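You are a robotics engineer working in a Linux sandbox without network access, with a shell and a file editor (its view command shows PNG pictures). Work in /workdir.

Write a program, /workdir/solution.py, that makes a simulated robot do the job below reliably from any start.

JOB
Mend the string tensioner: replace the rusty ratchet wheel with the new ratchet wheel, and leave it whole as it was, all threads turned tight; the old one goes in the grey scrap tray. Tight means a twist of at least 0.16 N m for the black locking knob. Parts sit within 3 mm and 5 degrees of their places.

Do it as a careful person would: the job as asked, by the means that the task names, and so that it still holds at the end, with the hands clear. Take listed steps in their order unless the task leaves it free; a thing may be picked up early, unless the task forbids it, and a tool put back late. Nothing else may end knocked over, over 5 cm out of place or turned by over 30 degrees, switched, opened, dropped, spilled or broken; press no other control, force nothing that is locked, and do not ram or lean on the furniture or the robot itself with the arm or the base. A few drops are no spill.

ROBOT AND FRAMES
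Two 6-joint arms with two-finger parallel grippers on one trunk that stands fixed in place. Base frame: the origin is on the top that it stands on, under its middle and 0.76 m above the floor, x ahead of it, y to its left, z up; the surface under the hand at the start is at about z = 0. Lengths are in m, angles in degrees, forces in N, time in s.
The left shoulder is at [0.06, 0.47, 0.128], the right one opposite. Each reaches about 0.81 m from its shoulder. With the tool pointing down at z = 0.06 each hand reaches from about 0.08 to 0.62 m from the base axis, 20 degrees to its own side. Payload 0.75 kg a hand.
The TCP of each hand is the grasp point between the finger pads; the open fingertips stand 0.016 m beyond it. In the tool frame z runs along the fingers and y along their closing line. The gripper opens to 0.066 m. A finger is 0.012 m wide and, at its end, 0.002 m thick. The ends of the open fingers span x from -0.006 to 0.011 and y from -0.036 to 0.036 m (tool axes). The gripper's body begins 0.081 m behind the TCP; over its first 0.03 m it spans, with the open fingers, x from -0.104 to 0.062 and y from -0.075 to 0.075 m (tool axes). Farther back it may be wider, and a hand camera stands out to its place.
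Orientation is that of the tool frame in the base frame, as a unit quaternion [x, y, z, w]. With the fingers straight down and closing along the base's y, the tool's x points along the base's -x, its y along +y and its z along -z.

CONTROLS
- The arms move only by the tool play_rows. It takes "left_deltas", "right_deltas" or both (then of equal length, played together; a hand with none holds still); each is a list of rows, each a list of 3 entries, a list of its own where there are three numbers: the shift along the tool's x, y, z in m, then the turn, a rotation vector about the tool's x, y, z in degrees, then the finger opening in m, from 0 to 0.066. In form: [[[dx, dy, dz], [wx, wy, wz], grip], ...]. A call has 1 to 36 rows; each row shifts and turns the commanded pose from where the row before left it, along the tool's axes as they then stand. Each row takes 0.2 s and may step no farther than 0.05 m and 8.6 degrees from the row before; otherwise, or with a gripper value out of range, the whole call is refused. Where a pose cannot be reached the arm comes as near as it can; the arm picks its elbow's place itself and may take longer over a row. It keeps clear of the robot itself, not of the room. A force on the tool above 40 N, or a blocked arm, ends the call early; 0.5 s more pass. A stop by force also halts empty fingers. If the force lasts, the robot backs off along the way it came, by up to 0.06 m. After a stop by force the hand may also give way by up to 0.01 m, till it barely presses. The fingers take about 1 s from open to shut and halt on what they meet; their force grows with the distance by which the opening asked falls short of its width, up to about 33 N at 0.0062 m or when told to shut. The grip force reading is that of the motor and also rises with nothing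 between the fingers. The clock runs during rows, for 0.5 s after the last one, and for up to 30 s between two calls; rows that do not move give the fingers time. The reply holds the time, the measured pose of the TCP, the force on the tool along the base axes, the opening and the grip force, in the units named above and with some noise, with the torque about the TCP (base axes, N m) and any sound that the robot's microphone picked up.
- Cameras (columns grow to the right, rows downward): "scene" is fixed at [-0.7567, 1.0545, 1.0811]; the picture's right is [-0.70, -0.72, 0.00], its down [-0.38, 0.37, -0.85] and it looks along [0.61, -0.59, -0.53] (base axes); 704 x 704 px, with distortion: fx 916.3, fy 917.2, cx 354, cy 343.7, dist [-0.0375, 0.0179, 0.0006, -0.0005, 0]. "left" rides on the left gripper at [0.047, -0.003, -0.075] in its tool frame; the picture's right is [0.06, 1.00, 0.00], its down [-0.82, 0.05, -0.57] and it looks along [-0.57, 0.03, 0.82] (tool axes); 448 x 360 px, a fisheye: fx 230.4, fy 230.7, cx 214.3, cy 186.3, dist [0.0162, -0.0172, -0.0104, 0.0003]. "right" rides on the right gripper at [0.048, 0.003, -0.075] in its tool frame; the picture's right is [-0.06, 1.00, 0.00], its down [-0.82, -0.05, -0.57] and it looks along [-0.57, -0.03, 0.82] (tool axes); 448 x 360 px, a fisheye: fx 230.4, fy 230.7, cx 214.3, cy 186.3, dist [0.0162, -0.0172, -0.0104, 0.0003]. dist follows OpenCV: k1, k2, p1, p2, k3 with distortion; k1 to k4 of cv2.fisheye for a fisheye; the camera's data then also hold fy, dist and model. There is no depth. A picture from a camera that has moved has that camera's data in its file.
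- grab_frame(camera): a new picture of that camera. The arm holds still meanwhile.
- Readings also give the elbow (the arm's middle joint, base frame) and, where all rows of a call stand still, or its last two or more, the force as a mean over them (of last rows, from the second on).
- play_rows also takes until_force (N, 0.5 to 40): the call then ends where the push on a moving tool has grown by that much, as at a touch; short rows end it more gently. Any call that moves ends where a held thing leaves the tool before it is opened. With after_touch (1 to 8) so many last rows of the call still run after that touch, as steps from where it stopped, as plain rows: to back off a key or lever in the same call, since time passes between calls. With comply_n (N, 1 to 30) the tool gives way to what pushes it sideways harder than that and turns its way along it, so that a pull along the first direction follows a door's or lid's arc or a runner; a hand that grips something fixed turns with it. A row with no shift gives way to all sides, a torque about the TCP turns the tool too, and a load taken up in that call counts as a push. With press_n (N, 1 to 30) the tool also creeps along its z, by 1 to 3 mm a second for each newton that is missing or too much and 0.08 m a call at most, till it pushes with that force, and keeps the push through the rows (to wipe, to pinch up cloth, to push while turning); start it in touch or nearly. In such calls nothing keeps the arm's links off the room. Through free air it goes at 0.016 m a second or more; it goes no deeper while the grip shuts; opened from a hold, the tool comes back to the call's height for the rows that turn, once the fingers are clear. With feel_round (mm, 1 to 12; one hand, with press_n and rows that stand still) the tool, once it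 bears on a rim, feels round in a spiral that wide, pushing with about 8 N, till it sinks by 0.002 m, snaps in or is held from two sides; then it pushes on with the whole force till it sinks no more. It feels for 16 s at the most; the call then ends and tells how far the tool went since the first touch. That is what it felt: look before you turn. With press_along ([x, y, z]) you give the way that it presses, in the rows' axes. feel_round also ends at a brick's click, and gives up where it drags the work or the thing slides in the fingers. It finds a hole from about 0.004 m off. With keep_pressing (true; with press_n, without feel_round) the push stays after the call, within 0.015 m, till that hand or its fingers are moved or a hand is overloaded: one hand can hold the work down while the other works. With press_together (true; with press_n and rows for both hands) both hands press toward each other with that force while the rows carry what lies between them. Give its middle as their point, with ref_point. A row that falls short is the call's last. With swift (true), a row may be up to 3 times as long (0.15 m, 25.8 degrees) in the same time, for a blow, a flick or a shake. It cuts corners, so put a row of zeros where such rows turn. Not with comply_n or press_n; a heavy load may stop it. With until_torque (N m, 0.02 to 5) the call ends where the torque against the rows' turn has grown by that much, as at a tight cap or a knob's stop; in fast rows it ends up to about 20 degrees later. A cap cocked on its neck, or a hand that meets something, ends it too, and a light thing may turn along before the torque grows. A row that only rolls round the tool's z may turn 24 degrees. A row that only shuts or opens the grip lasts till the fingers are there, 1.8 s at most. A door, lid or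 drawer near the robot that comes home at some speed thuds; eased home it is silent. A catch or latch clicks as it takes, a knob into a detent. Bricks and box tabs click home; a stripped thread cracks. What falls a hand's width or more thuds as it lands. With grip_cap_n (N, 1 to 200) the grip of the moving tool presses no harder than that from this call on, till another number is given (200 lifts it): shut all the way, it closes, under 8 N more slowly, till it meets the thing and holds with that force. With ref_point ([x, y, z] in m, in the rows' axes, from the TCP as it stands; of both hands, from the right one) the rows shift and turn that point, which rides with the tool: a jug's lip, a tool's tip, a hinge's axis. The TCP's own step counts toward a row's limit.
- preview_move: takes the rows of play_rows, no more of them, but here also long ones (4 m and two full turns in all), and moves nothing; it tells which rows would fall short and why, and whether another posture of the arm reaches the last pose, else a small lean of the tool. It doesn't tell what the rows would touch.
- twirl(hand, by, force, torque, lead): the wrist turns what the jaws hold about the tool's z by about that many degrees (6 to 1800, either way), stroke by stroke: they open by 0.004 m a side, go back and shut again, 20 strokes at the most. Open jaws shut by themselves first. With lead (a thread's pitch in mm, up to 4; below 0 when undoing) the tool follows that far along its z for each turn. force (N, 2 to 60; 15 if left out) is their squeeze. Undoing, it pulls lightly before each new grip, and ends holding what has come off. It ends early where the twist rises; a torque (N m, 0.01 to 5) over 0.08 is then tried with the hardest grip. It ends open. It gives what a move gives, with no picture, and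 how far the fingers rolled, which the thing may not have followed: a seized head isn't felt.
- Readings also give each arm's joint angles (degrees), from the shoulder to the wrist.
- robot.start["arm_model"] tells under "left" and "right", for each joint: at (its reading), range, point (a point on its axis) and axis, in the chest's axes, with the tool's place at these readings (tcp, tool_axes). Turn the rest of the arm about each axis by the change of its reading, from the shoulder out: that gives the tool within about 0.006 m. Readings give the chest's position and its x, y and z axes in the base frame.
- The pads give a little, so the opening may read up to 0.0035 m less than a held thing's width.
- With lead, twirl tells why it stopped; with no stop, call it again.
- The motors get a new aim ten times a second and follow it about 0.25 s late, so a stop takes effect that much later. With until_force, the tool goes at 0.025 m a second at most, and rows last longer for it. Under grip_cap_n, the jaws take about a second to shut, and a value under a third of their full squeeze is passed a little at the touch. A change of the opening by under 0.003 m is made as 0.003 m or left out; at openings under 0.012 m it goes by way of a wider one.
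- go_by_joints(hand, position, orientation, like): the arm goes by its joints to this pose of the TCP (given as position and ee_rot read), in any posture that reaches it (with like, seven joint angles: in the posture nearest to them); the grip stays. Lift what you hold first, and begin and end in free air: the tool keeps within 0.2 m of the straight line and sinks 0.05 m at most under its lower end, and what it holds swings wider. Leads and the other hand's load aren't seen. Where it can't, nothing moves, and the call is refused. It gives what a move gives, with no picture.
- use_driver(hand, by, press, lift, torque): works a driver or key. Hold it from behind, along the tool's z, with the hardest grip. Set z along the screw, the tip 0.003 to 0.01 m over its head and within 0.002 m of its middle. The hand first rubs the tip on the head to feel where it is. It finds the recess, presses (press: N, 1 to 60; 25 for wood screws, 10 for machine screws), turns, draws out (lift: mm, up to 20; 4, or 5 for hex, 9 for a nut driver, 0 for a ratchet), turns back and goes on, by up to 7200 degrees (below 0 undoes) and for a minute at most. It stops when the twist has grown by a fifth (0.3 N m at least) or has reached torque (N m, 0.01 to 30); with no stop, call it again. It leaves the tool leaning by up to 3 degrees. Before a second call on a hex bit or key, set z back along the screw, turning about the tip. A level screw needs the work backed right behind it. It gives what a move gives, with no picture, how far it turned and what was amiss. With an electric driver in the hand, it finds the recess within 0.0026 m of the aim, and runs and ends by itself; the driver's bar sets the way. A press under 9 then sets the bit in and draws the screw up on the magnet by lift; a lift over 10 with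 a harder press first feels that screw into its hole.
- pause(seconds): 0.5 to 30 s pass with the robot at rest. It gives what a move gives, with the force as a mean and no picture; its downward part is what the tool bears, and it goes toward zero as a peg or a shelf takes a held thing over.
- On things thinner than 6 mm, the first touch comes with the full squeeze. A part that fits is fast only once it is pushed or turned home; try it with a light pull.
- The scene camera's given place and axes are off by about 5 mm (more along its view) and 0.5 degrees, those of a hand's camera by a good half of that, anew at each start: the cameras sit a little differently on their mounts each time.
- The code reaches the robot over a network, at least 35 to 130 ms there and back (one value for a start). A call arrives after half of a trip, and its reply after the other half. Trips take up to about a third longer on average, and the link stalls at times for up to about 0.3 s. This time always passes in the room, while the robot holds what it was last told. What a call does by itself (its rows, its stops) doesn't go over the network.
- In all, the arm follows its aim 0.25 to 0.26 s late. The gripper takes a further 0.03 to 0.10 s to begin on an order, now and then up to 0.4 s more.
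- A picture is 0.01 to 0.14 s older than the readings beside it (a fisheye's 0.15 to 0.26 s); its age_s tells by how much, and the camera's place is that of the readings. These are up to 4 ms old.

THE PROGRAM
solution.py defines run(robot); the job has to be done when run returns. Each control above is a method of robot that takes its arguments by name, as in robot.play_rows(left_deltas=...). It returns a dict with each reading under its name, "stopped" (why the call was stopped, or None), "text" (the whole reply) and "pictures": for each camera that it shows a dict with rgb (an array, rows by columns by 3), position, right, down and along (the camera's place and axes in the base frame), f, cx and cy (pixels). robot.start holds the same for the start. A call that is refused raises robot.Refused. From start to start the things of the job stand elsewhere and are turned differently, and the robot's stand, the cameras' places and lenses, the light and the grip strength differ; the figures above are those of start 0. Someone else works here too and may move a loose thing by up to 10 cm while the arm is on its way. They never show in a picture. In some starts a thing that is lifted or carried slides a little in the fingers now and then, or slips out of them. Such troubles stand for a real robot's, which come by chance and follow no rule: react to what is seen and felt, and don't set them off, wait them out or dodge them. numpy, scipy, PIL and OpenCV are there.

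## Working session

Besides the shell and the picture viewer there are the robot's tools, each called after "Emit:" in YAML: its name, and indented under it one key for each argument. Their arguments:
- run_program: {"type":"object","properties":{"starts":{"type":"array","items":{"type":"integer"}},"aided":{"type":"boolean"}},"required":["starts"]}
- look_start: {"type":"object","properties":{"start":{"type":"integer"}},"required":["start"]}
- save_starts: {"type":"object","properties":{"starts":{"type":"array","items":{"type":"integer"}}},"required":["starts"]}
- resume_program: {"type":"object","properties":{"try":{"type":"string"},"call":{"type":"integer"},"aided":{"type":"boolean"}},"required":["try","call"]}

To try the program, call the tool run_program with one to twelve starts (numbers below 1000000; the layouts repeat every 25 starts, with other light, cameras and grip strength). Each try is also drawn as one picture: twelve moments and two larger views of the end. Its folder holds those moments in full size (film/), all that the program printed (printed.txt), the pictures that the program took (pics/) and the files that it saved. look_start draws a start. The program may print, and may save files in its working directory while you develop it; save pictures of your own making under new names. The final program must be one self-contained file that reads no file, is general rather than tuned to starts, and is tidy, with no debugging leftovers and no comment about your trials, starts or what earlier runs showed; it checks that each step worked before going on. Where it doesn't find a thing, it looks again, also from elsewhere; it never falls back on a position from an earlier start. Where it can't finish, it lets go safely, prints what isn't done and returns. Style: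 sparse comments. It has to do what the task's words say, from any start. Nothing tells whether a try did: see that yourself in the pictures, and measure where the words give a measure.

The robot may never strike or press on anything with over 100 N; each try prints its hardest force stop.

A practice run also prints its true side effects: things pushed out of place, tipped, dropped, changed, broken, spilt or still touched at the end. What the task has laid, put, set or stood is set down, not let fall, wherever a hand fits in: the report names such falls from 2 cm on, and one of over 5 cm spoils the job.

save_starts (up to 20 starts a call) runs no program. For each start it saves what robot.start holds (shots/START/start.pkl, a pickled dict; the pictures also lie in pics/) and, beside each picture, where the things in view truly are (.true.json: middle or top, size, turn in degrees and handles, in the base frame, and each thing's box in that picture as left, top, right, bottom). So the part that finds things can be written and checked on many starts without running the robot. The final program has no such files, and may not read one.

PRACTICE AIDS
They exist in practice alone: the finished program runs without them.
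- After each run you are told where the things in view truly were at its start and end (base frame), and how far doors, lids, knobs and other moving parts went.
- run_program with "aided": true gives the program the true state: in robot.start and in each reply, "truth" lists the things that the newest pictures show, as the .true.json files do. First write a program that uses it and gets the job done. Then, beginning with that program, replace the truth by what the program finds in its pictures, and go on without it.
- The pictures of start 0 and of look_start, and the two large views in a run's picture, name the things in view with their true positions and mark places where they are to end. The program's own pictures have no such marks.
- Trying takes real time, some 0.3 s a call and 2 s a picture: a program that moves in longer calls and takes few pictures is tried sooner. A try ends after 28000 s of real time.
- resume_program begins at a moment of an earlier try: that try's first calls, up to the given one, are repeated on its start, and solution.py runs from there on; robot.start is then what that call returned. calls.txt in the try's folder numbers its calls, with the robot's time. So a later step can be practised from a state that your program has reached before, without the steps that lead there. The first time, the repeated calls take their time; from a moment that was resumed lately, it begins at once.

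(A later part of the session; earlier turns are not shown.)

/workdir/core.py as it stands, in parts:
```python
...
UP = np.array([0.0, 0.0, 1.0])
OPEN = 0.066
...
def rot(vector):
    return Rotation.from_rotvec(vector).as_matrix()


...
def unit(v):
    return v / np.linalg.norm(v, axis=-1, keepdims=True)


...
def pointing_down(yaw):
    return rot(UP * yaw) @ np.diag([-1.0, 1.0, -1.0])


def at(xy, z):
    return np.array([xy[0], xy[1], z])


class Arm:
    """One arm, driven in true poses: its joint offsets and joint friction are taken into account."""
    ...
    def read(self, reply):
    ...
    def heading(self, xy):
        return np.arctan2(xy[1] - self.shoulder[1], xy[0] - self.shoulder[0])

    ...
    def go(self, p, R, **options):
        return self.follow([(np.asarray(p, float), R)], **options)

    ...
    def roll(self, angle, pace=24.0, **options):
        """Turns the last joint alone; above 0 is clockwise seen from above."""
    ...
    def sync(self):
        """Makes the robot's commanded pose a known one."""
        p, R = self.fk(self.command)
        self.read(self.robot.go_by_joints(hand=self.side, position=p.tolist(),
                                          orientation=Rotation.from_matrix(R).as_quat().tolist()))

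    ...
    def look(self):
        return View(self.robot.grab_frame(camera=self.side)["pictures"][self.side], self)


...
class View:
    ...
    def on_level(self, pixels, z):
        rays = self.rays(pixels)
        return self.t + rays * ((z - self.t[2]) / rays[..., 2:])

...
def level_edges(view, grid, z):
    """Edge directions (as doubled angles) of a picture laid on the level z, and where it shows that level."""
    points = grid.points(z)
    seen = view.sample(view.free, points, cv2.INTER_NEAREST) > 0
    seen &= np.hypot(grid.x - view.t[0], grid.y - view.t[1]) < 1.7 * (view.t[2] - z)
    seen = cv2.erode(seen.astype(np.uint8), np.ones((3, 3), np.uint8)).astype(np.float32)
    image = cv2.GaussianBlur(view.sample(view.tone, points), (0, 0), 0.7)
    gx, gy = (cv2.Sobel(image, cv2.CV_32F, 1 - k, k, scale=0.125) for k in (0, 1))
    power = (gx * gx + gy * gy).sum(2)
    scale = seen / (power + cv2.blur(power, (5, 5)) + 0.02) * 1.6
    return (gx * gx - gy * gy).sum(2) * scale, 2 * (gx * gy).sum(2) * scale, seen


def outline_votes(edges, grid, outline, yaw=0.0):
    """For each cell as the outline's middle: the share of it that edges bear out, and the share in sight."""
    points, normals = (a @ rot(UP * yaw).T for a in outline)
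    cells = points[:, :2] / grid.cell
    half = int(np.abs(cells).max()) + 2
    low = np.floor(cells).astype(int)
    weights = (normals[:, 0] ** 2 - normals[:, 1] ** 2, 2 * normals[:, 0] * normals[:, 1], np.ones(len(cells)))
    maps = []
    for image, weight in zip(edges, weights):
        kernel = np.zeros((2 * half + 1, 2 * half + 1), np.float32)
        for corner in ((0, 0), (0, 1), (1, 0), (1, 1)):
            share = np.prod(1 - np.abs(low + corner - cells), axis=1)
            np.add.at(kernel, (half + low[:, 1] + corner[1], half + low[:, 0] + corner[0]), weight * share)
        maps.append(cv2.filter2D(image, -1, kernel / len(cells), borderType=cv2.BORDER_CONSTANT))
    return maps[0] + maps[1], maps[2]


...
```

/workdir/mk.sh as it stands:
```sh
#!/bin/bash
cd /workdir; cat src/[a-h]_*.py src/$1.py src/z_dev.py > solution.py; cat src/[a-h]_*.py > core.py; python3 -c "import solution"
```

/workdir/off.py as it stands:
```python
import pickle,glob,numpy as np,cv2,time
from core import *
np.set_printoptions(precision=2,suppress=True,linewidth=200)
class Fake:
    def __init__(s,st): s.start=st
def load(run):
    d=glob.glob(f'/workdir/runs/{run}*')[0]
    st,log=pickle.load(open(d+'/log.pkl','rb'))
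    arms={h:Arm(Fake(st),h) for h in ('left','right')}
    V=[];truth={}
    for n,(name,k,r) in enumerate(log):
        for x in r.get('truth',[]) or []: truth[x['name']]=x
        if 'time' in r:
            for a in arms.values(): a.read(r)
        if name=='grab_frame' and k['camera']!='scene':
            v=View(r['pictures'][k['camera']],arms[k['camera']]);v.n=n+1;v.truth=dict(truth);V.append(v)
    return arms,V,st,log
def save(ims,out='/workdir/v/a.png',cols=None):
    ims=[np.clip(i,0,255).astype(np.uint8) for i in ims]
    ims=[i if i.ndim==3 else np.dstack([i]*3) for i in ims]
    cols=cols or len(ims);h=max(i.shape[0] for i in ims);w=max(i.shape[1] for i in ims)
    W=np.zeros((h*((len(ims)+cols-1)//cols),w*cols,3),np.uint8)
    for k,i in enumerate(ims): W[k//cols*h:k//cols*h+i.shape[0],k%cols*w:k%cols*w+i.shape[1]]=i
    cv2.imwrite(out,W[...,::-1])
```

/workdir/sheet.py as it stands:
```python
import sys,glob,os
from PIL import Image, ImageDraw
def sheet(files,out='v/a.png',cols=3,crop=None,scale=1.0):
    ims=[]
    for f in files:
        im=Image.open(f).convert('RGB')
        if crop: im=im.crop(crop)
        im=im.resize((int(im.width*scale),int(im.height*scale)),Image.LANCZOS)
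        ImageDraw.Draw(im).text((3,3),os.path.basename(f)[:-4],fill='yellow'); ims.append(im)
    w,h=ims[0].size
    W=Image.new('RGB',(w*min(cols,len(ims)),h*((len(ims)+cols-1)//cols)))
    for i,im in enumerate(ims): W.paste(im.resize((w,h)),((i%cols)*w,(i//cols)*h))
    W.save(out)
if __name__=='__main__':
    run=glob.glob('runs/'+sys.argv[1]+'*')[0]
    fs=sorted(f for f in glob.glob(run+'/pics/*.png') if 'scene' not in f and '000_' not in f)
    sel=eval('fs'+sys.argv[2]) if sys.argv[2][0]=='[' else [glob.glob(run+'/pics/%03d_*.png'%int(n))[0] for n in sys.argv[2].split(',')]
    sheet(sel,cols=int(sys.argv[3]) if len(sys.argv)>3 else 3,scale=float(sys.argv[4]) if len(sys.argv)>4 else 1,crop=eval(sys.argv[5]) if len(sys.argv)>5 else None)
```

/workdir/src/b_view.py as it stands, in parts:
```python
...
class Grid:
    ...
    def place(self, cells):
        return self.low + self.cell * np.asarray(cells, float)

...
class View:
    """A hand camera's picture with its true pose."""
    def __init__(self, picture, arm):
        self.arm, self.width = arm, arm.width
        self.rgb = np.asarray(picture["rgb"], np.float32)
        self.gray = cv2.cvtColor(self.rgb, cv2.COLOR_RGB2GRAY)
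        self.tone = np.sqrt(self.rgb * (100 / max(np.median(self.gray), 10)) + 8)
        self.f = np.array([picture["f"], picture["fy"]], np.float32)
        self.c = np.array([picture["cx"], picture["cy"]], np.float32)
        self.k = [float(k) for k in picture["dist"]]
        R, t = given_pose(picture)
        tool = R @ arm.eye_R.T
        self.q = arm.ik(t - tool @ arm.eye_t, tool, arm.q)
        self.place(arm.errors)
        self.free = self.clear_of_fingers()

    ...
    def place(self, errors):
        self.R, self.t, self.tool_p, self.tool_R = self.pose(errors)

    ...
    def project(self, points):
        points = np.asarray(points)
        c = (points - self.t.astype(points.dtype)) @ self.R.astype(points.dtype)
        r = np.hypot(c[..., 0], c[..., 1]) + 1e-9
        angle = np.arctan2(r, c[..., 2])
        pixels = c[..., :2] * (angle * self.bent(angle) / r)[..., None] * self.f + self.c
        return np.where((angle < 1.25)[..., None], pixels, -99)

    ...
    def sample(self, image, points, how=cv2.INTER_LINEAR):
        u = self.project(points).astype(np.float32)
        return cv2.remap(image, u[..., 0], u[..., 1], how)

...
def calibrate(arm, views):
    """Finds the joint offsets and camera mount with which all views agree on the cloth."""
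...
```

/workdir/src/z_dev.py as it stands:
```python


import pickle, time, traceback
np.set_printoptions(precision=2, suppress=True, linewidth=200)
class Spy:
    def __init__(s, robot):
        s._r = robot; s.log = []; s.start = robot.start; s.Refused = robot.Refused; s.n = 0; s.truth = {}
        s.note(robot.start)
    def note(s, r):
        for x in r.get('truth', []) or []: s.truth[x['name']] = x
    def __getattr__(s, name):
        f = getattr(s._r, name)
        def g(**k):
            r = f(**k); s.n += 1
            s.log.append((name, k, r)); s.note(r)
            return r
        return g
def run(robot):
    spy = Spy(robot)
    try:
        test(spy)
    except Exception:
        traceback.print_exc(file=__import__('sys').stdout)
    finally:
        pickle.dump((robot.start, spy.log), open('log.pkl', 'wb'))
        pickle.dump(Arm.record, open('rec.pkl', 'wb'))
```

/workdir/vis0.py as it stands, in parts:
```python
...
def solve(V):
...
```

View /workdir/v/a.png

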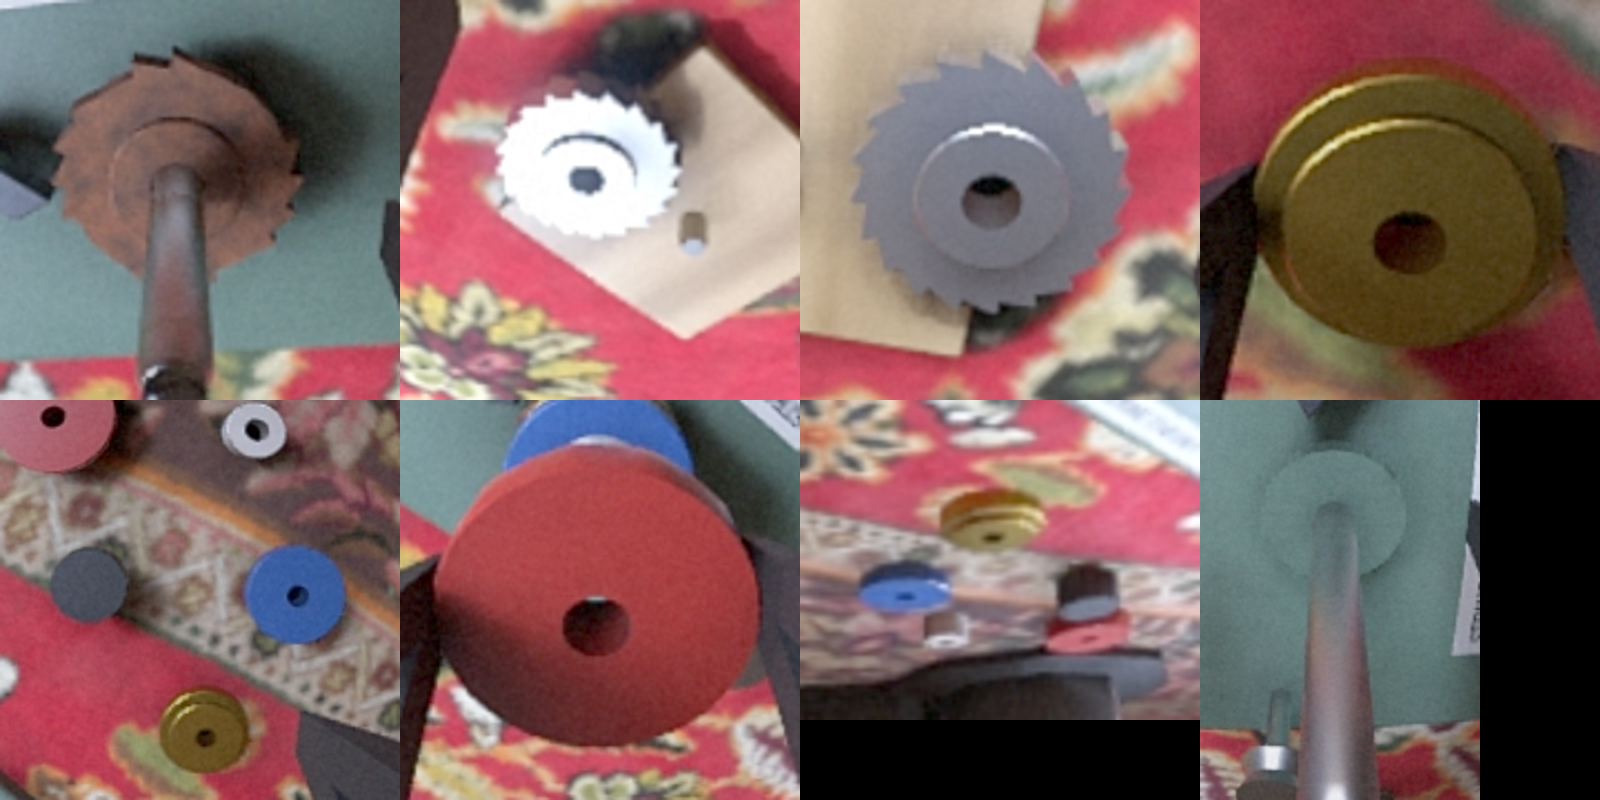

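```bash
cd /workdir && cat > src/c_edges.py <<'E'


class Outline:
    """Points on a thing's level edges, in its own axes, with their outward normals.

    side 1 marks lower edges, seen where the wall faces the camera, -1 upper edges, which stand
    out where it faces away, 0 edges seen all round. rough is how far the true edge strays.
    """

    def __init__(self, points, normals, side=0, rough=0.0):
        self.points, self.normals = np.array(points), np.array(normals)
        self.side, self.rough = side + np.zeros(len(points)), rough + np.zeros(len(points))

    def __add__(self, other):
        return Outline(*(np.concatenate([getattr(self, name), getattr(other, name)])
                         for name in ("points", "normals", "side", "rough")))

    def raised(self, z):
        return Outline(self.points + UP * z, self.normals, self.side, self.rough)


def ring(radius, z=0.0, side=0, rough=0.0):
    a = np.linspace(0, 2 * np.pi, int(24 + 2400 * radius), endpoint=False)
    normals = np.c_[np.cos(a), np.sin(a), 0 * a]
    return Outline(normals * radius + UP * z, normals, side, rough)


def rectangle(length, width, z=0.0, side=0, corner=0.008):
    points, normals = [], []
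    for axis, half, span in ((0, length / 2, width / 2 - corner), (1, width / 2, length / 2 - corner)):
        for sign in (-1, 1):
            for along in np.linspace(-span, span, int(span / 0.0015)):
                points.append(np.r_[np.roll([sign * half, along], axis), z])
                normals.append(np.r_[np.roll([sign, 0.0], axis), 0.0])
    return Outline(points, normals, side)


def level_edges(view, grid, z):
    """Edge directions (as doubled angles) of a picture laid on the level z, and where it shows that level."""
    points = grid.points(z)
    seen = view.sample(view.free, points, cv2.INTER_NEAREST) > 0
    seen &= np.hypot(grid.x - view.t[0], grid.y - view.t[1]) < 1.7 * (view.t[2] - z)
    seen = cv2.erode(seen.astype(np.uint8), np.ones((3, 3), np.uint8)).astype(np.float32)
    image = cv2.GaussianBlur(view.sample(view.tone, points), (0, 0), 0.7)
    gx, gy = (cv2.Sobel(image, cv2.CV_32F, 1 - k, k, scale=0.125) for k in (0, 1))
    power = (gx * gx + gy * gy).sum(2)
    scale = seen / (power + cv2.blur(power, (5, 5)) + 0.02) * 1.6
    return (gx * gx - gy * gy).sum(2) * scale, 2 * (gx * gy).sum(2) * scale, seen


def outline_votes(edges, grid, outline, yaw=0.0):
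    """For each cell as the outline's middle: the share of it that edges bear out, and the share in sight."""
    points, normals = (a @ rot(UP * yaw).T for a in (outline.points, outline.normals))
    cells = points[:, :2] / grid.cell
    half = int(np.abs(cells).max()) + 2
    low = np.floor(cells).astype(int)
    weights = (normals[:, 0] ** 2 - normals[:, 1] ** 2, 2 * normals[:, 0] * normals[:, 1], np.ones(len(cells)))
    maps = []
    for image, weight in zip(edges, weights):
        kernel = np.zeros((2 * half + 1, 2 * half + 1), np.float32)
        for corner in ((0, 0), (0, 1), (1, 0), (1, 1)):
            share = np.prod(1 - np.abs(low + corner - cells), axis=1)
            np.add.at(kernel, (half + low[:, 1] + corner[1], half + low[:, 0] + corner[0]), weight * share)
        maps.append(cv2.filter2D(image, -1, kernel / len(cells), borderType=cv2.BORDER_CONSTANT))
    return maps[0] + maps[1], maps[2]


def peaks(score, grid, count=5, apart=0.015):
    score, found = score.copy(), []
    for _ in range(count):
        row, column = np.unravel_index(np.argmax(score), score.shape)
        found.append((grid.place([column, row]), float(score[row, column])))
        cv2.circle(score, (int(column), int(row)), int(apart / grid.cell), -9.0, -1)
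    return found


def edges_across(view, outline, p, R, reach):
    """Edges that cross the outline's normals within reach pixels.

    Gives, for each point in sight: how a change of pose moves it, its roughness in pixels, and
    the places and strengths of the edges along its normal.
    """
    points, normals = p + outline.points @ R.T, outline.normals @ R.T
    facing = (unit(view.t - points) * normals).sum(1)
    keep = (facing * outline.side >= 0) & (view.sample(view.free, points[None], cv2.INTER_NEAREST)[0] > 0)
    if keep.sum() < 4:
        return None
    points, local = points[keep], outline.normals[keep]
    u = view.project(points)
    slopes = np.stack([view.project(points + 1e-5 * axis) - u for axis in R.T], 2) / 1e-5
    along = unit(np.einsum("nij,nj->ni", slopes, np.cross(UP, local)))
    across = along[:, ::-1] * [1, -1]
    shift = np.einsum("ni,nij->nj", across, slopes)
    steps = np.arange(-reach - 1.5, reach + 1.6, 0.5)
    lanes = []
    for lane in (-1.2, 0.0, 1.2):
        pixels = (u[:, None] + across[:, None] * steps[:, None] + lane * along[:, None]).astype(np.float32)
        lanes.append(cv2.remap(view.soft, pixels[..., 0], pixels[..., 1], cv2.INTER_LINEAR,
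                               borderMode=cv2.BORDER_REPLICATE))
    profile = sum(lanes) / 3
    rise = np.linalg.norm(profile[:, 4:] - profile[:, :-4], axis=2) / 2
    sideways = np.linalg.norm(lanes[2] - lanes[0], axis=2)[:, 3:-3] / 2.4
    before, top, after = rise[:, :-2], rise[:, 1:-1], rise[:, 2:]
    places = steps[3:-3] + 0.25 * np.clip((after - before) / (2 * top - before - after + 1e-9), -1, 1)
    strengths = (top > before) * (top >= after) * top ** 2 / (top ** 2 + 4 * sideways ** 2 + 0.25 ** 2)
    rough = outline.rough[keep] * np.abs((shift * local).sum(1))
    return np.c_[shift, np.cross(outline.points[keep], shift)], rough, places, strengths ** 2, np.flatnonzero(keep)


def fit_outline(views, outline, p, R, spread, reach=6):
    """Moves a pose till its outline lies on edges; spread is how freely, along and about its own axes.

    Gives the pose, the share of the outline in sight that edges bear out, and the share in sight.
    """
    spread, moved = np.array(spread, float), np.zeros(6)
    for reach, blurs in ((reach, (reach / 2, reach / 3, reach / 4)), (4, (1.5, 1.2, 1.0)), (3, (0.8, 0.6, 0.6))):
        found = [e for e in (edges_across(view, outline, p, R, reach) for view in views) if e]
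        if not found:
            return p, R, 0.0, 0.0
        J, rough, places, strengths, _ = (np.concatenate(a) for a in zip(*found))
        J, step = J * spread, np.zeros(6)
        for blur in np.repeat(blurs, 3):
            width = np.hypot(blur, rough)
            pull = strengths * np.exp(-0.5 * ((places - (J @ step)[:, None]) / width[:, None]) ** 2)
            mass = pull.sum(1) + 1e-9
            weight = mass / (mass + 0.15) / width ** 2 / 4
            aim = (pull * places).sum(1) / mass
            step = np.linalg.solve(J.T @ (J * weight[:, None]) + np.eye(6), J.T @ (weight * aim) - moved)
        moved += step
        p, R = p + R @ (step * spread)[:3], R @ rot((step * spread)[3:])
    whole = len(outline.side) - np.abs(outline.side).sum() / 2
    return p, R, float(np.sqrt(pull.max(1)).mean()), len(J) / len(views) / whole
E
python3 - <<'E'
import re
s=open('/workdir/src/b_view.py').read()
s=s.replace("""        self.f = np.array([picture["f"]""","""        self.soft = cv2.GaussianBlur(self.tone, (0, 0), 0.6)
        self.f = np.array([picture["f"]""")
open('/workdir/src/b_view.py','w').write(s)
E
./mk.sh t5; cat > an8.py <<'E'
from off import *
def loadv():
    st=pickle.load(open('/workdir/runs/008_start9/log.pkl','rb'))[0]
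    out={}
    for run in ('005','008','009','010'):
        _,log=pickle.load(open(glob.glob(f'runs/{run}*')[0]+'/log.pkl','rb'))
        arms={h:Arm(Fake(st),h) for h in ('left','right')}
        V=[];truth={}
        for n,(name,k,r) in enumerate(log):
            for x in r.get('truth',[]) or []: truth[x['name']]=x
            if 'time' in r:
                for a in arms.values(): a.read(r)
            if name=='grab_frame' and k['camera']!='scene':
                v=View(r['pictures'][k['camera']],arms[k['camera']]);v.n=n+1;v.truth=dict(truth);V.append(v)
        out[run]=V
    return out
if __name__=='__main__':
    D=loadv()
    V=D['005'][:7]+[D['010'][i] for i in (3,18,26,37,42)]
    A=V[0].arm
    for v in V: v.arm=A
    print(calibrate(A,V),A.fit,np.degrees(A.errors[:5]),A.errors[5:8]*1000,np.degrees(A.errors[8:]))
    e=A.errors
    V=D['010'][42:];V=[v for v in V if v.arm.side=='left'];L=V[0].arm
    print(calibrate(L,V[:6]),L.fit,np.degrees(L.errors[:5]),L.errors[5:8]*1000,np.degrees(L.errors[8:]))
    print(calibrate(L,V),L.fit,np.degrees(L.errors[:5]),L.errors[5:8]*1000,np.degrees(L.errors[8:]))
    for V in D.values():
        for v in V: v.place(e if v.arm.side=='right' else L.errors)
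    pickle.dump(D,open('v/D.pkl','wb'))
    for i,v in enumerate(D['010']): print(i,v.n,v.tool_p*1000,round(v.width*1000),end=' | ')
E
python3 an8.py
```

```text
True (51, np.float64(0.31167510675677923)) [ 0.09  0.24 -0.65 -2.37  1.72] [ 3.19  1.44 -3.34] [ 0.05 -0.02  0.01]
True (15, np.float64(0.1791167773796029)) [ 0.03 -0.12 -0.52  0.64 -0.28] [-0.72  0.22  5.09] [0.14 0.09 0.  ]
True (35, np.float64(0.23357596652589332)) [ 0.01  0.02 -0.57  0.49 -0.27] [-0.88  0.53  4.19] [ 0.19  0.13 -0.  ]
0 4 [ 130.31 -319.19   36.16] 50 | 1 6 [ 130.31 -319.48   20.03] 50 | 2 9 [ 129.67 -319.93   61.23] 66 | 3 12 [238.71 -53.19 141.05] 66 | 4 14 [239.84 -53.3  112.79] 66 | 5 16 [240.05 -54.15  91.63] 66 | 6 18 [239.1  -53.93  90.61] 25 | 7 20 [239.04 -53.8  155.13] 25 | 8 22 [  48.33 -290.68   33.24] 25 | 9 24 [  50.11 -289.54   18.06] 25 | 10 27 [  50.29 -290.     60.87] 66 | 11 30 [237.98 -52.74 140.17] 66 | 12 32 [239.54 -53.41  96.62] 66 | 13 34 [239.79 -52.8   77.22] 66 | 14 36 [238.49 -52.67  76.25] 47 | 15 38 [239.1  -54.38 154.96] 47 | 16 40 [  48.8  -209.57   30.69] 47 | 17 42 [  49.76 -208.83   16.81] 47 | 18 45 [  50.35 -209.16   61.28] 66 | 19 48 [238.36 -52.85 140.29] 66 | 20 50 [240.15 -52.72  82.58] 66 | 21 52 [239.66 -53.7   62.25] 66 | 22 54 [239.01 -54.11  61.05] 48 | 23 56 [240.46 -53.57 152.57] 48 | 24 58 [ 109.2  -149.96   31.95] 48 | 25 60 [ 109.04 -149.13   16.33] 48 | 26 63 [ 109.64 -150.26   60.27] 66 | 27 66 [237.75 -52.94  90.4 ] 66 | 28 69 [239.53 -53.07  90.77] 66 | 29 72 [239.34 -52.81  90.82] 66 | 30 75 [239.59 -54.24 140.99] 66 | 31 77 [238.83 -53.36  69.19] 66 | 32 79 [239.23 -52.41  48.76] 66 | 33 81 [239.15 -53.24  46.76] 52 | 34 83 [239.94 -52.71 152.19] 52 | 35 85 [ 318.41 -306.24   80.17] 52 | 36 89 [ 318.77 -306.28   80.07] 66 | 37 92 [239.63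 -54.69 170.26] 66 | 38 94 [239.72 -52.93 130.23] 66 | 39 96 [239.56 -52.67  80.84] 66 | 40 98 [239.94 -52.9   54.26] 66 | 41 101 [ 120.76 -221.44  170.37] 66 | 42 104 [ 286.35 -324.95  239.3 ] 66 | 43 106 [200.15 271.72 161.  ] 66 | 44 108 [279.71 191.03 200.41] 66 | 45 110 [190.23 151.85 240.89] 66 | 46 112 [150.7  299.98 100.65] 66 | 47 114 [160.05 202.02 121.31] 66 | 48 116 [217.71 246.21 103.16] 66 | 49 118 [218.53 245.69  62.02] 66 | 50 120 [217.5  248.07  59.36] 66 | 51 122 [219.15 249.3   60.12] 66 | 
```

```bash
cd /workdir && cat > an9.py <<'E'
from off import *
D=pickle.load(open('v/D.pkl','rb'));V=D['010']
def scan(views,p,rs,zs,side):
    M=np.zeros((len(zs),len(rs)))
    for i,z in enumerate(zs):
        for j,r in enumerate(rs):
            o=ring(r,0,side);s=[]
            for v in views:
                e=edges_across(v,o,at(p,z),np.eye(3),1)
                if e: s.append((e[3]*np.exp(-0.5*(e[2]/0.6)**2)).max(1))
            M[i,j]=np.concatenate(s).mean() if s else 0
    return M
def tops(M,rs,zs,n=5):
    M=M.copy();o=[]
    for _ in range(n):
        i,j=np.unravel_index(M.argmax(),M.shape);o.append('r%.1f z%.1f (%.2f)'%(rs[j]*1000,zs[i]*1000,M[i,j]))
        M[max(0,i-5):i+6,max(0,j-6):j+7]=0
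    return o
c=np.array([0.2394,-0.0535])
sets={'knob':(D['005'][3:10],ring(.017,0,-1),.133,c),'red':(D['009'][2:4]+D['005'][4:7],ring(.0255,0,-1),.107,c),'collar':(V[3:6],ring(.013,0,-1),.089,c),'blue':(V[11:14],ring(.024,0,-1),.073,c),
'brass':(V[19:22],ring(.024,-.007,-1),.059,c),'rusty':(V[27:33],ring(.0243,-.005,-1,.001)+ring(.014),.045,c),'bare':(V[37:41],ring(.017),.03,c),'new':(V[42:52],ring(.0243,-.005,-1,.001)+ring(.014)+ring(.0055),.023,np.array([.207,.244]))}
ims=[]
for k,(vs,o,z,xy) in sets.items():
    if k=='new':
        xy=np.mean([V[49].on_level([212,132],z)[:2]],0)
    p,R,q,seen=fit_outline(vs,o,at(xy,z),np.eye(3),[.003,.003,1e-6,1e-6,1e-6,1e-6])
    print(k,p*1000,round(q,2),round(seen,2))
    rs=np.arange(.003,.029,.00025);zs=np.arange(z-.022,z+.006,.0005)
    row=[]
    for side in(-1,1):
        M=scan(vs,p,rs,zs,side);print('   ',side,tops(M,rs,zs));row.append(cv2.resize(M[::-1]*300,None,fx=2,fy=4,interpolation=0))
    im=np.hstack(row);cv2.putText(im,k,(3,12),0,.5,255);ims.append(im)
save(ims,cols=4)
E
time python3 an9.py
```

```text
knob [237.75 -54.16 133.  ] 0.62 1.16
    -1 ['r16.5 z133.5 (0.50)', 'r18.3 z131.0 (0.35)', 'r14.8 z136.0 (0.28)', 'r19.5 z128.0 (0.25)', 'r24.3 z111.0 (0.18)']
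    1 ['r15.0 z113.5 (0.43)', 'r16.0 z134.0 (0.41)', 'r16.0 z116.5 (0.35)', 'r15.3 z131.0 (0.34)', 'r25.8 z111.0 (0.30)']
red [238.3 -53.6 107. ] 0.63 1.3
    -1 ['r25.5 z107.0 (0.51)', 'r26.0 z104.0 (0.28)', 'r24.8 z110.0 (0.26)', 'r24.0 z113.0 (0.18)', 'r26.0 z101.0 (0.17)']
    1 ['r25.5 z93.5 (0.47)', 'r24.8 z90.5 (0.44)', 'r23.8 z85.5 (0.44)', 'r26.0 z96.5 (0.43)', 'r25.8 z109.5 (0.41)']
collar [238.95 -54.7   89.  ] 0.74 1.16
    -1 ['r13.0 z89.0 (0.66)', 'r23.8 z73.5 (0.55)', 'r12.0 z92.0 (0.33)', 'r22.8 z76.5 (0.32)', 'r14.0 z86.0 (0.31)']
    1 ['r12.8 z74.0 (0.87)', 'r5.5 z90.5 (0.73)', 'r13.3 z77.0 (0.64)', 'r24.0 z67.0 (0.61)', 'r12.0 z71.0 (0.61)']
blue [238.85 -54.65  73.  ] 0.69 1.33
    -1 ['r23.8 z73.5 (0.63)', 'r24.8 z70.5 (0.28)', 'r22.5 z76.5 (0.27)', 'r5.8 z72.5 (0.19)', 'r26.5 z68.0 (0.17)']
    1 ['r23.8 z65.0 (0.73)', 'r23.3 z62.0 (0.67)', 'r5.5 z74.5 (0.65)', 'r23.0 z59.0 (0.58)', 'r22.8 z51.5 (0.55)']
brass [237.69 -52.53  59.  ] 0.62 1.3
    -1 ['r24.3 z52.0 (0.55)', 'r25.0 z49.0 (0.36)', 'r22.8 z55.0 (0.29)', 'r25.5 z46.0 (0.26)', 'r20.0 z55.5 (0.17)']
    1 ['r24.3 z53.5 (0.71)', 'r18.8 z56.5 (0.63)', 'r24.8 z56.5 (0.59)', 'r24.5 z50.0 (0.56)', 'r23.5 z37.5 (0.52)']
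rusty [238.75 -53.69  45.  ] 0.4 1.13
    -1 ['r24.3 z40.5 (0.20)', 'r25.3 z37.5 (0.17)', 'r13.8 z45.0 (0.16)', 'r22.8 z43.5 (0.16)', 'r5.0 z45.0 (0.14)']
    1 ['r5.0 z44.0 (0.42)', 'r6.3 z47.0 (0.32)', 'r4.0 z41.0 (0.30)', 'r13.0 z42.0 (0.26)', 'r13.8 z45.0 (0.25)']
bare [237.91 -54.92  30.  ] 0.36 1.0
    -1 ['r17.0 z32.0 (0.25)', 'r16.3 z35.0 (0.20)', 'r18.5 z29.0 (0.17)', 'r19.5 z26.0 (0.13)', 'r18.8 z32.0 (0.10)']
    1 ['r3.5 z28.5 (0.48)', 'r16.8 z28.5 (0.42)', 'r16.3 z25.5 (0.39)', 'r17.5 z31.5 (0.36)', 'r4.3 z31.5 (0.34)']
new [217.   247.67  23.  ] 0.49 0.98
    -1 ['r5.0 z22.0 (0.63)', 'r4.3 z25.0 (0.42)', 'r5.5 z19.0 (0.39)', 'r4.3 z11.0 (0.24)', 'r13.5 z23.0 (0.24)']
    1 ['r5.0 z22.5 (0.61)', 'r13.8 z22.0 (0.59)', 'r13.3 z19.0 (0.48)', 'r14.3 z25.0 (0.44)', 'r4.3 z19.5 (0.43)']
real	2m14.007s
user	2m13.565s
sys	0m0.552s
```

View /workdir/v/a.png

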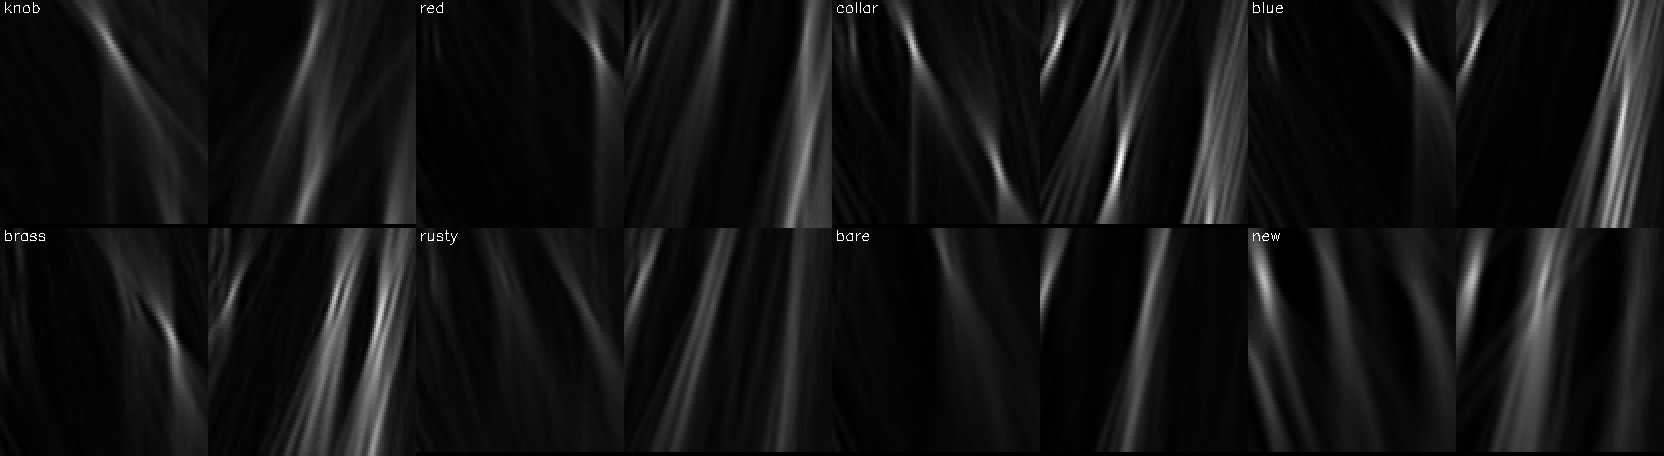

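```bash
cd /workdir && cat > src/t6.py <<'E'

def test(robot):
    robot.start = pickle.load(open('/workdir/runs/008_start9/log.pkl','rb'))[0]
    A = Arm(robot, 'right'); Arm.learning = False
    A.errors = np.r_[np.radians([0.09,0.24,-0.65,-2.37,1.72]), np.array([3.19,1.44,-3.34])/1000, 0,0,0]
    A.read(robot.pause(seconds=0.5)); A.grip = OPEN
    A.command = A.q.copy(); A.sync()
    c = np.array([0.2385,-0.054]); h = A.heading(c); d = np.array([np.cos(h), np.sin(h)])
    R = pointing_down(h) @ rot(np.radians([0,-55,0]))
    if R[:2,2] @ d < 0: R = pointing_down(h) @ rot(np.radians([0,55,0]))
    A.go(at(c-0.06*d, 0.2), R)
    for r, z in ((0.03,0.15),(0.01,0.115),(0.02,0.09)):
        A.go(at(c-r*d, z), R); A.look()
    A.go(at(c-0.06*d, 0.2), R)
    A.go(at(c, 0.17), pointing_down(h)); A.look()
    for y in (-90, 90):
        A.go(at(c, 0.15), pointing_down(h+np.radians(y))); A.look()
E
./mk.sh t6; grep -c . runs/010_start9/calls.txt; tail -2 runs/010_start9/calls.txt
```

```text
188
187 292.1 s play_rows
188 292.2 s grab_frame
```

Emit:
resume_program:
  try: "010_start9"
  call: 188
  aided: true

```text
start 9: the program ran to its end; ended at 317 s after 16 calls; force stops 0; side effects: none; picture: runs/011_start9/film.png
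truly, at the start (base frame, m): tensioner base middle [0.23, -0.052, 0.061], turned -63.0 degrees; new ratchet wheel middle [0.218, 0.247, 0.015], turned 39.0 degrees; brass drum half middle [0.23, -0.052, 0.052], turned -63.0 degrees; blue drum half middle [0.23, -0.052, 0.066], turned -63.0 degrees; white nylon collar middle [0.23, -0.052, 0.081], turned -63.0 degrees; red hand wheel middle [0.23, -0.052, 0.098], turned -63.0 degrees; black locking knob middle [0.23, -0.052, 0.12], turned -63.0 degrees; rusty ratchet wheel middle [0.23, -0.052, 0.038], turned -63.0 degrees; winder scrap top [0.315, -0.302, 0.004], turned -78.0 degrees; grey scrap tray middle [0.315, -0.302, 0.016], turned -78.0 degrees; string hook middle [0.403, 0.603, 0.006], turned 96.0 degrees; stringing awl middle [0.396, 0.667, 0.006], turned 70.0 degrees; tensioner leaflet middle [0.535, -0.148, 0.133], turned -84.0 degrees; purple racket string middle [0.64, 0.457, 0.001]; spare part board middle [0.256, 0.265, 0.01], turned -67.0 degrees; torn-off packet strip middle [0.614, 0.664, 0.0], its own corners [[0.663, 0.64, 0.0], [0.669, 0.658, 0.0], [0.565, 0.688, 0.0], [0.56, 0.67, 0.0]], 100% lying open
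truly, at the end (base frame, m): tensioner base middle [0.23, -0.052, 0.061], turned -63.0 degrees; new ratchet wheel middle [0.218, 0.247, 0.015], turned 39.0 degrees; brass drum half middle [0.101, -0.148, 0.007], turned -99.0 degrees; blue drum half middle [0.042, -0.209, 0.007], turned -90.0 degrees; white nylon collar middle [0.043, -0.289, 0.008], turned -88.0 degrees; red hand wheel middle [0.123, -0.318, 0.009], turned -65.0 degrees; black locking knob middle [0.132, -0.24, 0.013], turned -72.0 degrees; rusty ratchet wheel middle [0.311, -0.305, 0.012], turned -168.0 degrees; spare part board middle [0.256, 0.265, 0.01], turned -67.0 degrees; grey scrap tray middle [0.315, -0.302, 0.016], turned -78.0 degrees; tensioner leaflet middle [0.535, -0.148, 0.133], turned -84.0 degrees; stringing awl middle [0.396, 0.667, 0.006], turned 70.0 degrees
truly, parts that move: clipper lever turns from 0 (shut) to 16 (open) degrees: -0 at the start, -0 to -0 on the way, -0 at the end
```

```bash
cd /workdir && cat > src/t7.py <<'E'

def test(robot):
    L, A = Arm(robot, 'left'), Arm(robot, 'right'); Arm.learning = False
    L.sync(); A.sync()
    views = []
    for p, y in (([0.27, 0.36, 0.25], 0), ([0.2, 0.27, 0.16], -45), ([0.30, 0.20, 0.2], 45), ([0.2, 0.16, 0.24], 0), ([0.14, 0.25, 0.13], 40)):
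        L.go(p, pointing_down(L.heading(p) + np.radians(y)), rest=3, step=0.045); views.append(L.look())
    print(calibrate(L, views), L.fit, np.degrees(L.errors[:5]), L.errors[5:8] * 1000)
    w = np.array(robot.truth['new ratchet wheel']['centre'])
    for z, y in ((0.10,0),(0.07,60),(0.07,-60)):
        L.go(at(w,z), pointing_down(L.heading(w)+np.radians(y)), rest=3); L.look()
    L.go([0.25, 0.36, 0.2], pointing_down(0), step=0.045)
    views = []
    for p, y in (([0.27, -0.33, 0.25], 0), ([0.12, -0.24, 0.22], 0), ([0.2, -0.27, 0.17], 45), ([0.30, -0.20, 0.2], -45), ([0.19, -0.12, 0.25], 0), ([0.24, -0.08, 0.2], 45), ([0.22, -0.03, 0.21], -40)):
        A.go(p, pointing_down(A.heading(p) + np.radians(y)), rest=3, step=0.045); views.append(A.look())
    print(calibrate(A, views), A.fit, np.degrees(A.errors[:5]), A.errors[5:8] * 1000)
    c = np.array(robot.truth['black locking knob']['centre'])[:2]; h = A.heading(c)
    for y in (-60, 60):
        A.go(at(c, 0.17), pointing_down(h+np.radians(y)), rest=3); A.look()
    if abs(robot.truth['tensioner base']['yaw'] + 57) < 1:
        d = np.array([np.cos(h), np.sin(h)])
        R = pointing_down(h) @ rot(np.radians([0,-55,0]))
        if R[:2,2] @ d < 0: R = pointing_down(h) @ rot(np.radians([0,55,0]))
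        A.go(at(c-0.09*d, 0.2), R)
        for r, z in ((0.05,0.12),(0.05,0.09)):
            A.go(at(c-r*d, z), R); A.look()
E
python3 sheet.py 011 '[1:]' 3 1.3
```

```text
(no output)
```

View /workdir/v/a.png

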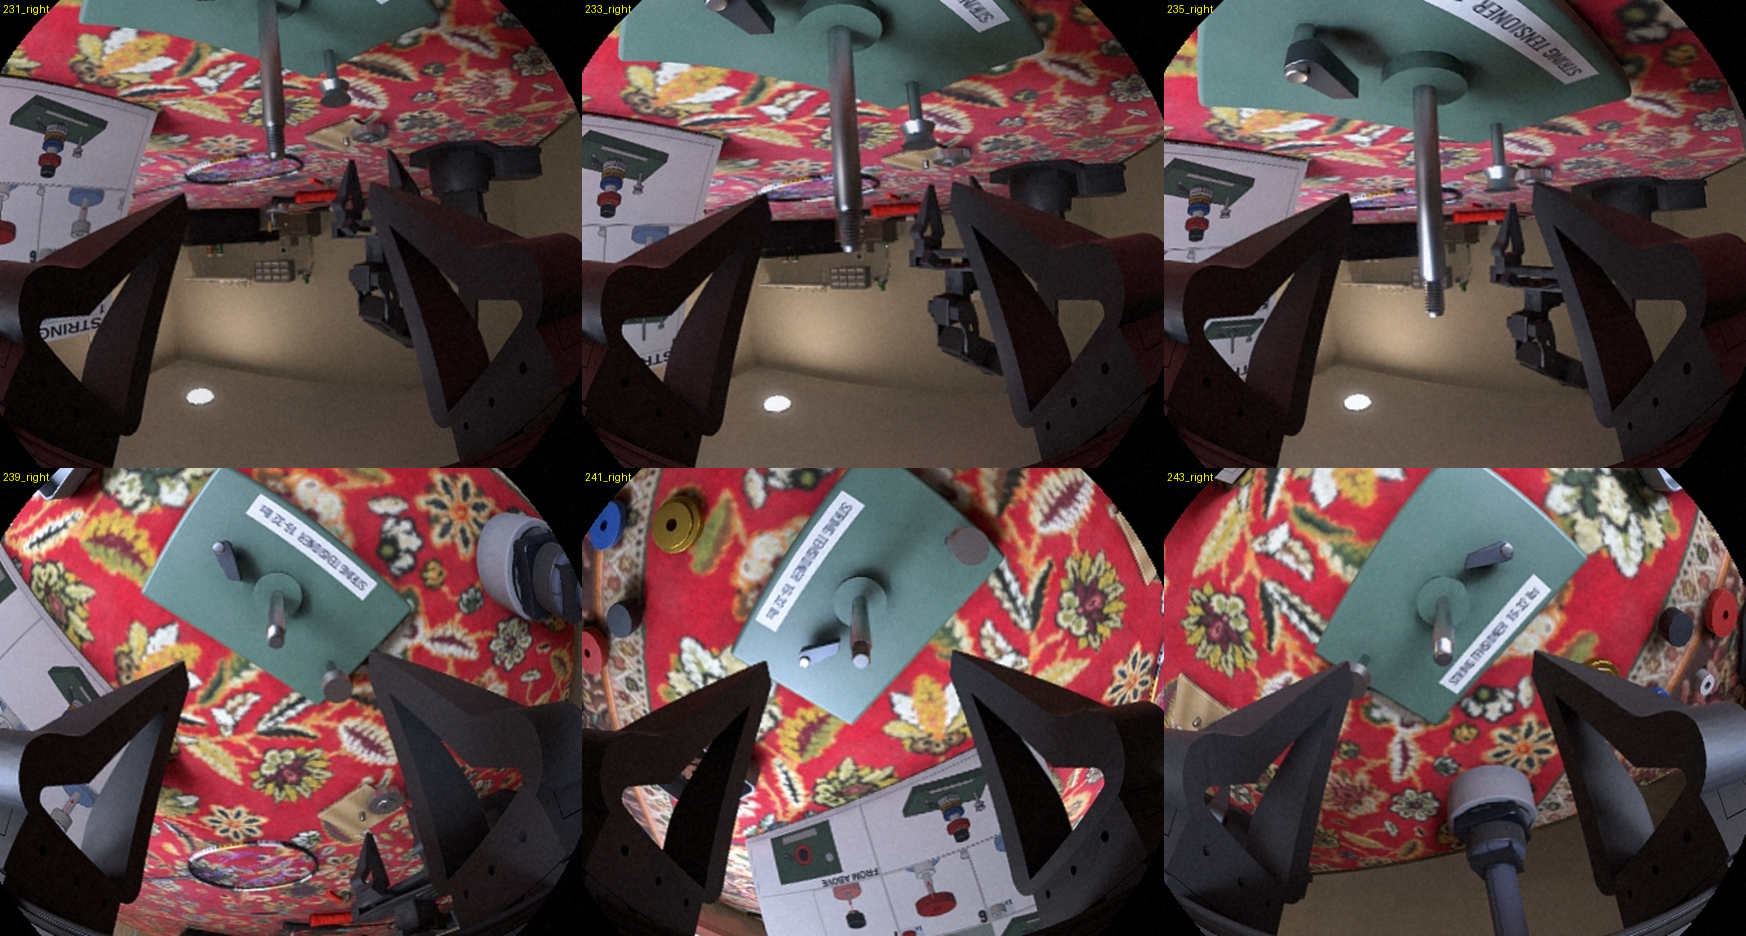

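```bash
cd /workdir && ./mk.sh t7
```

```text
(no output)
```

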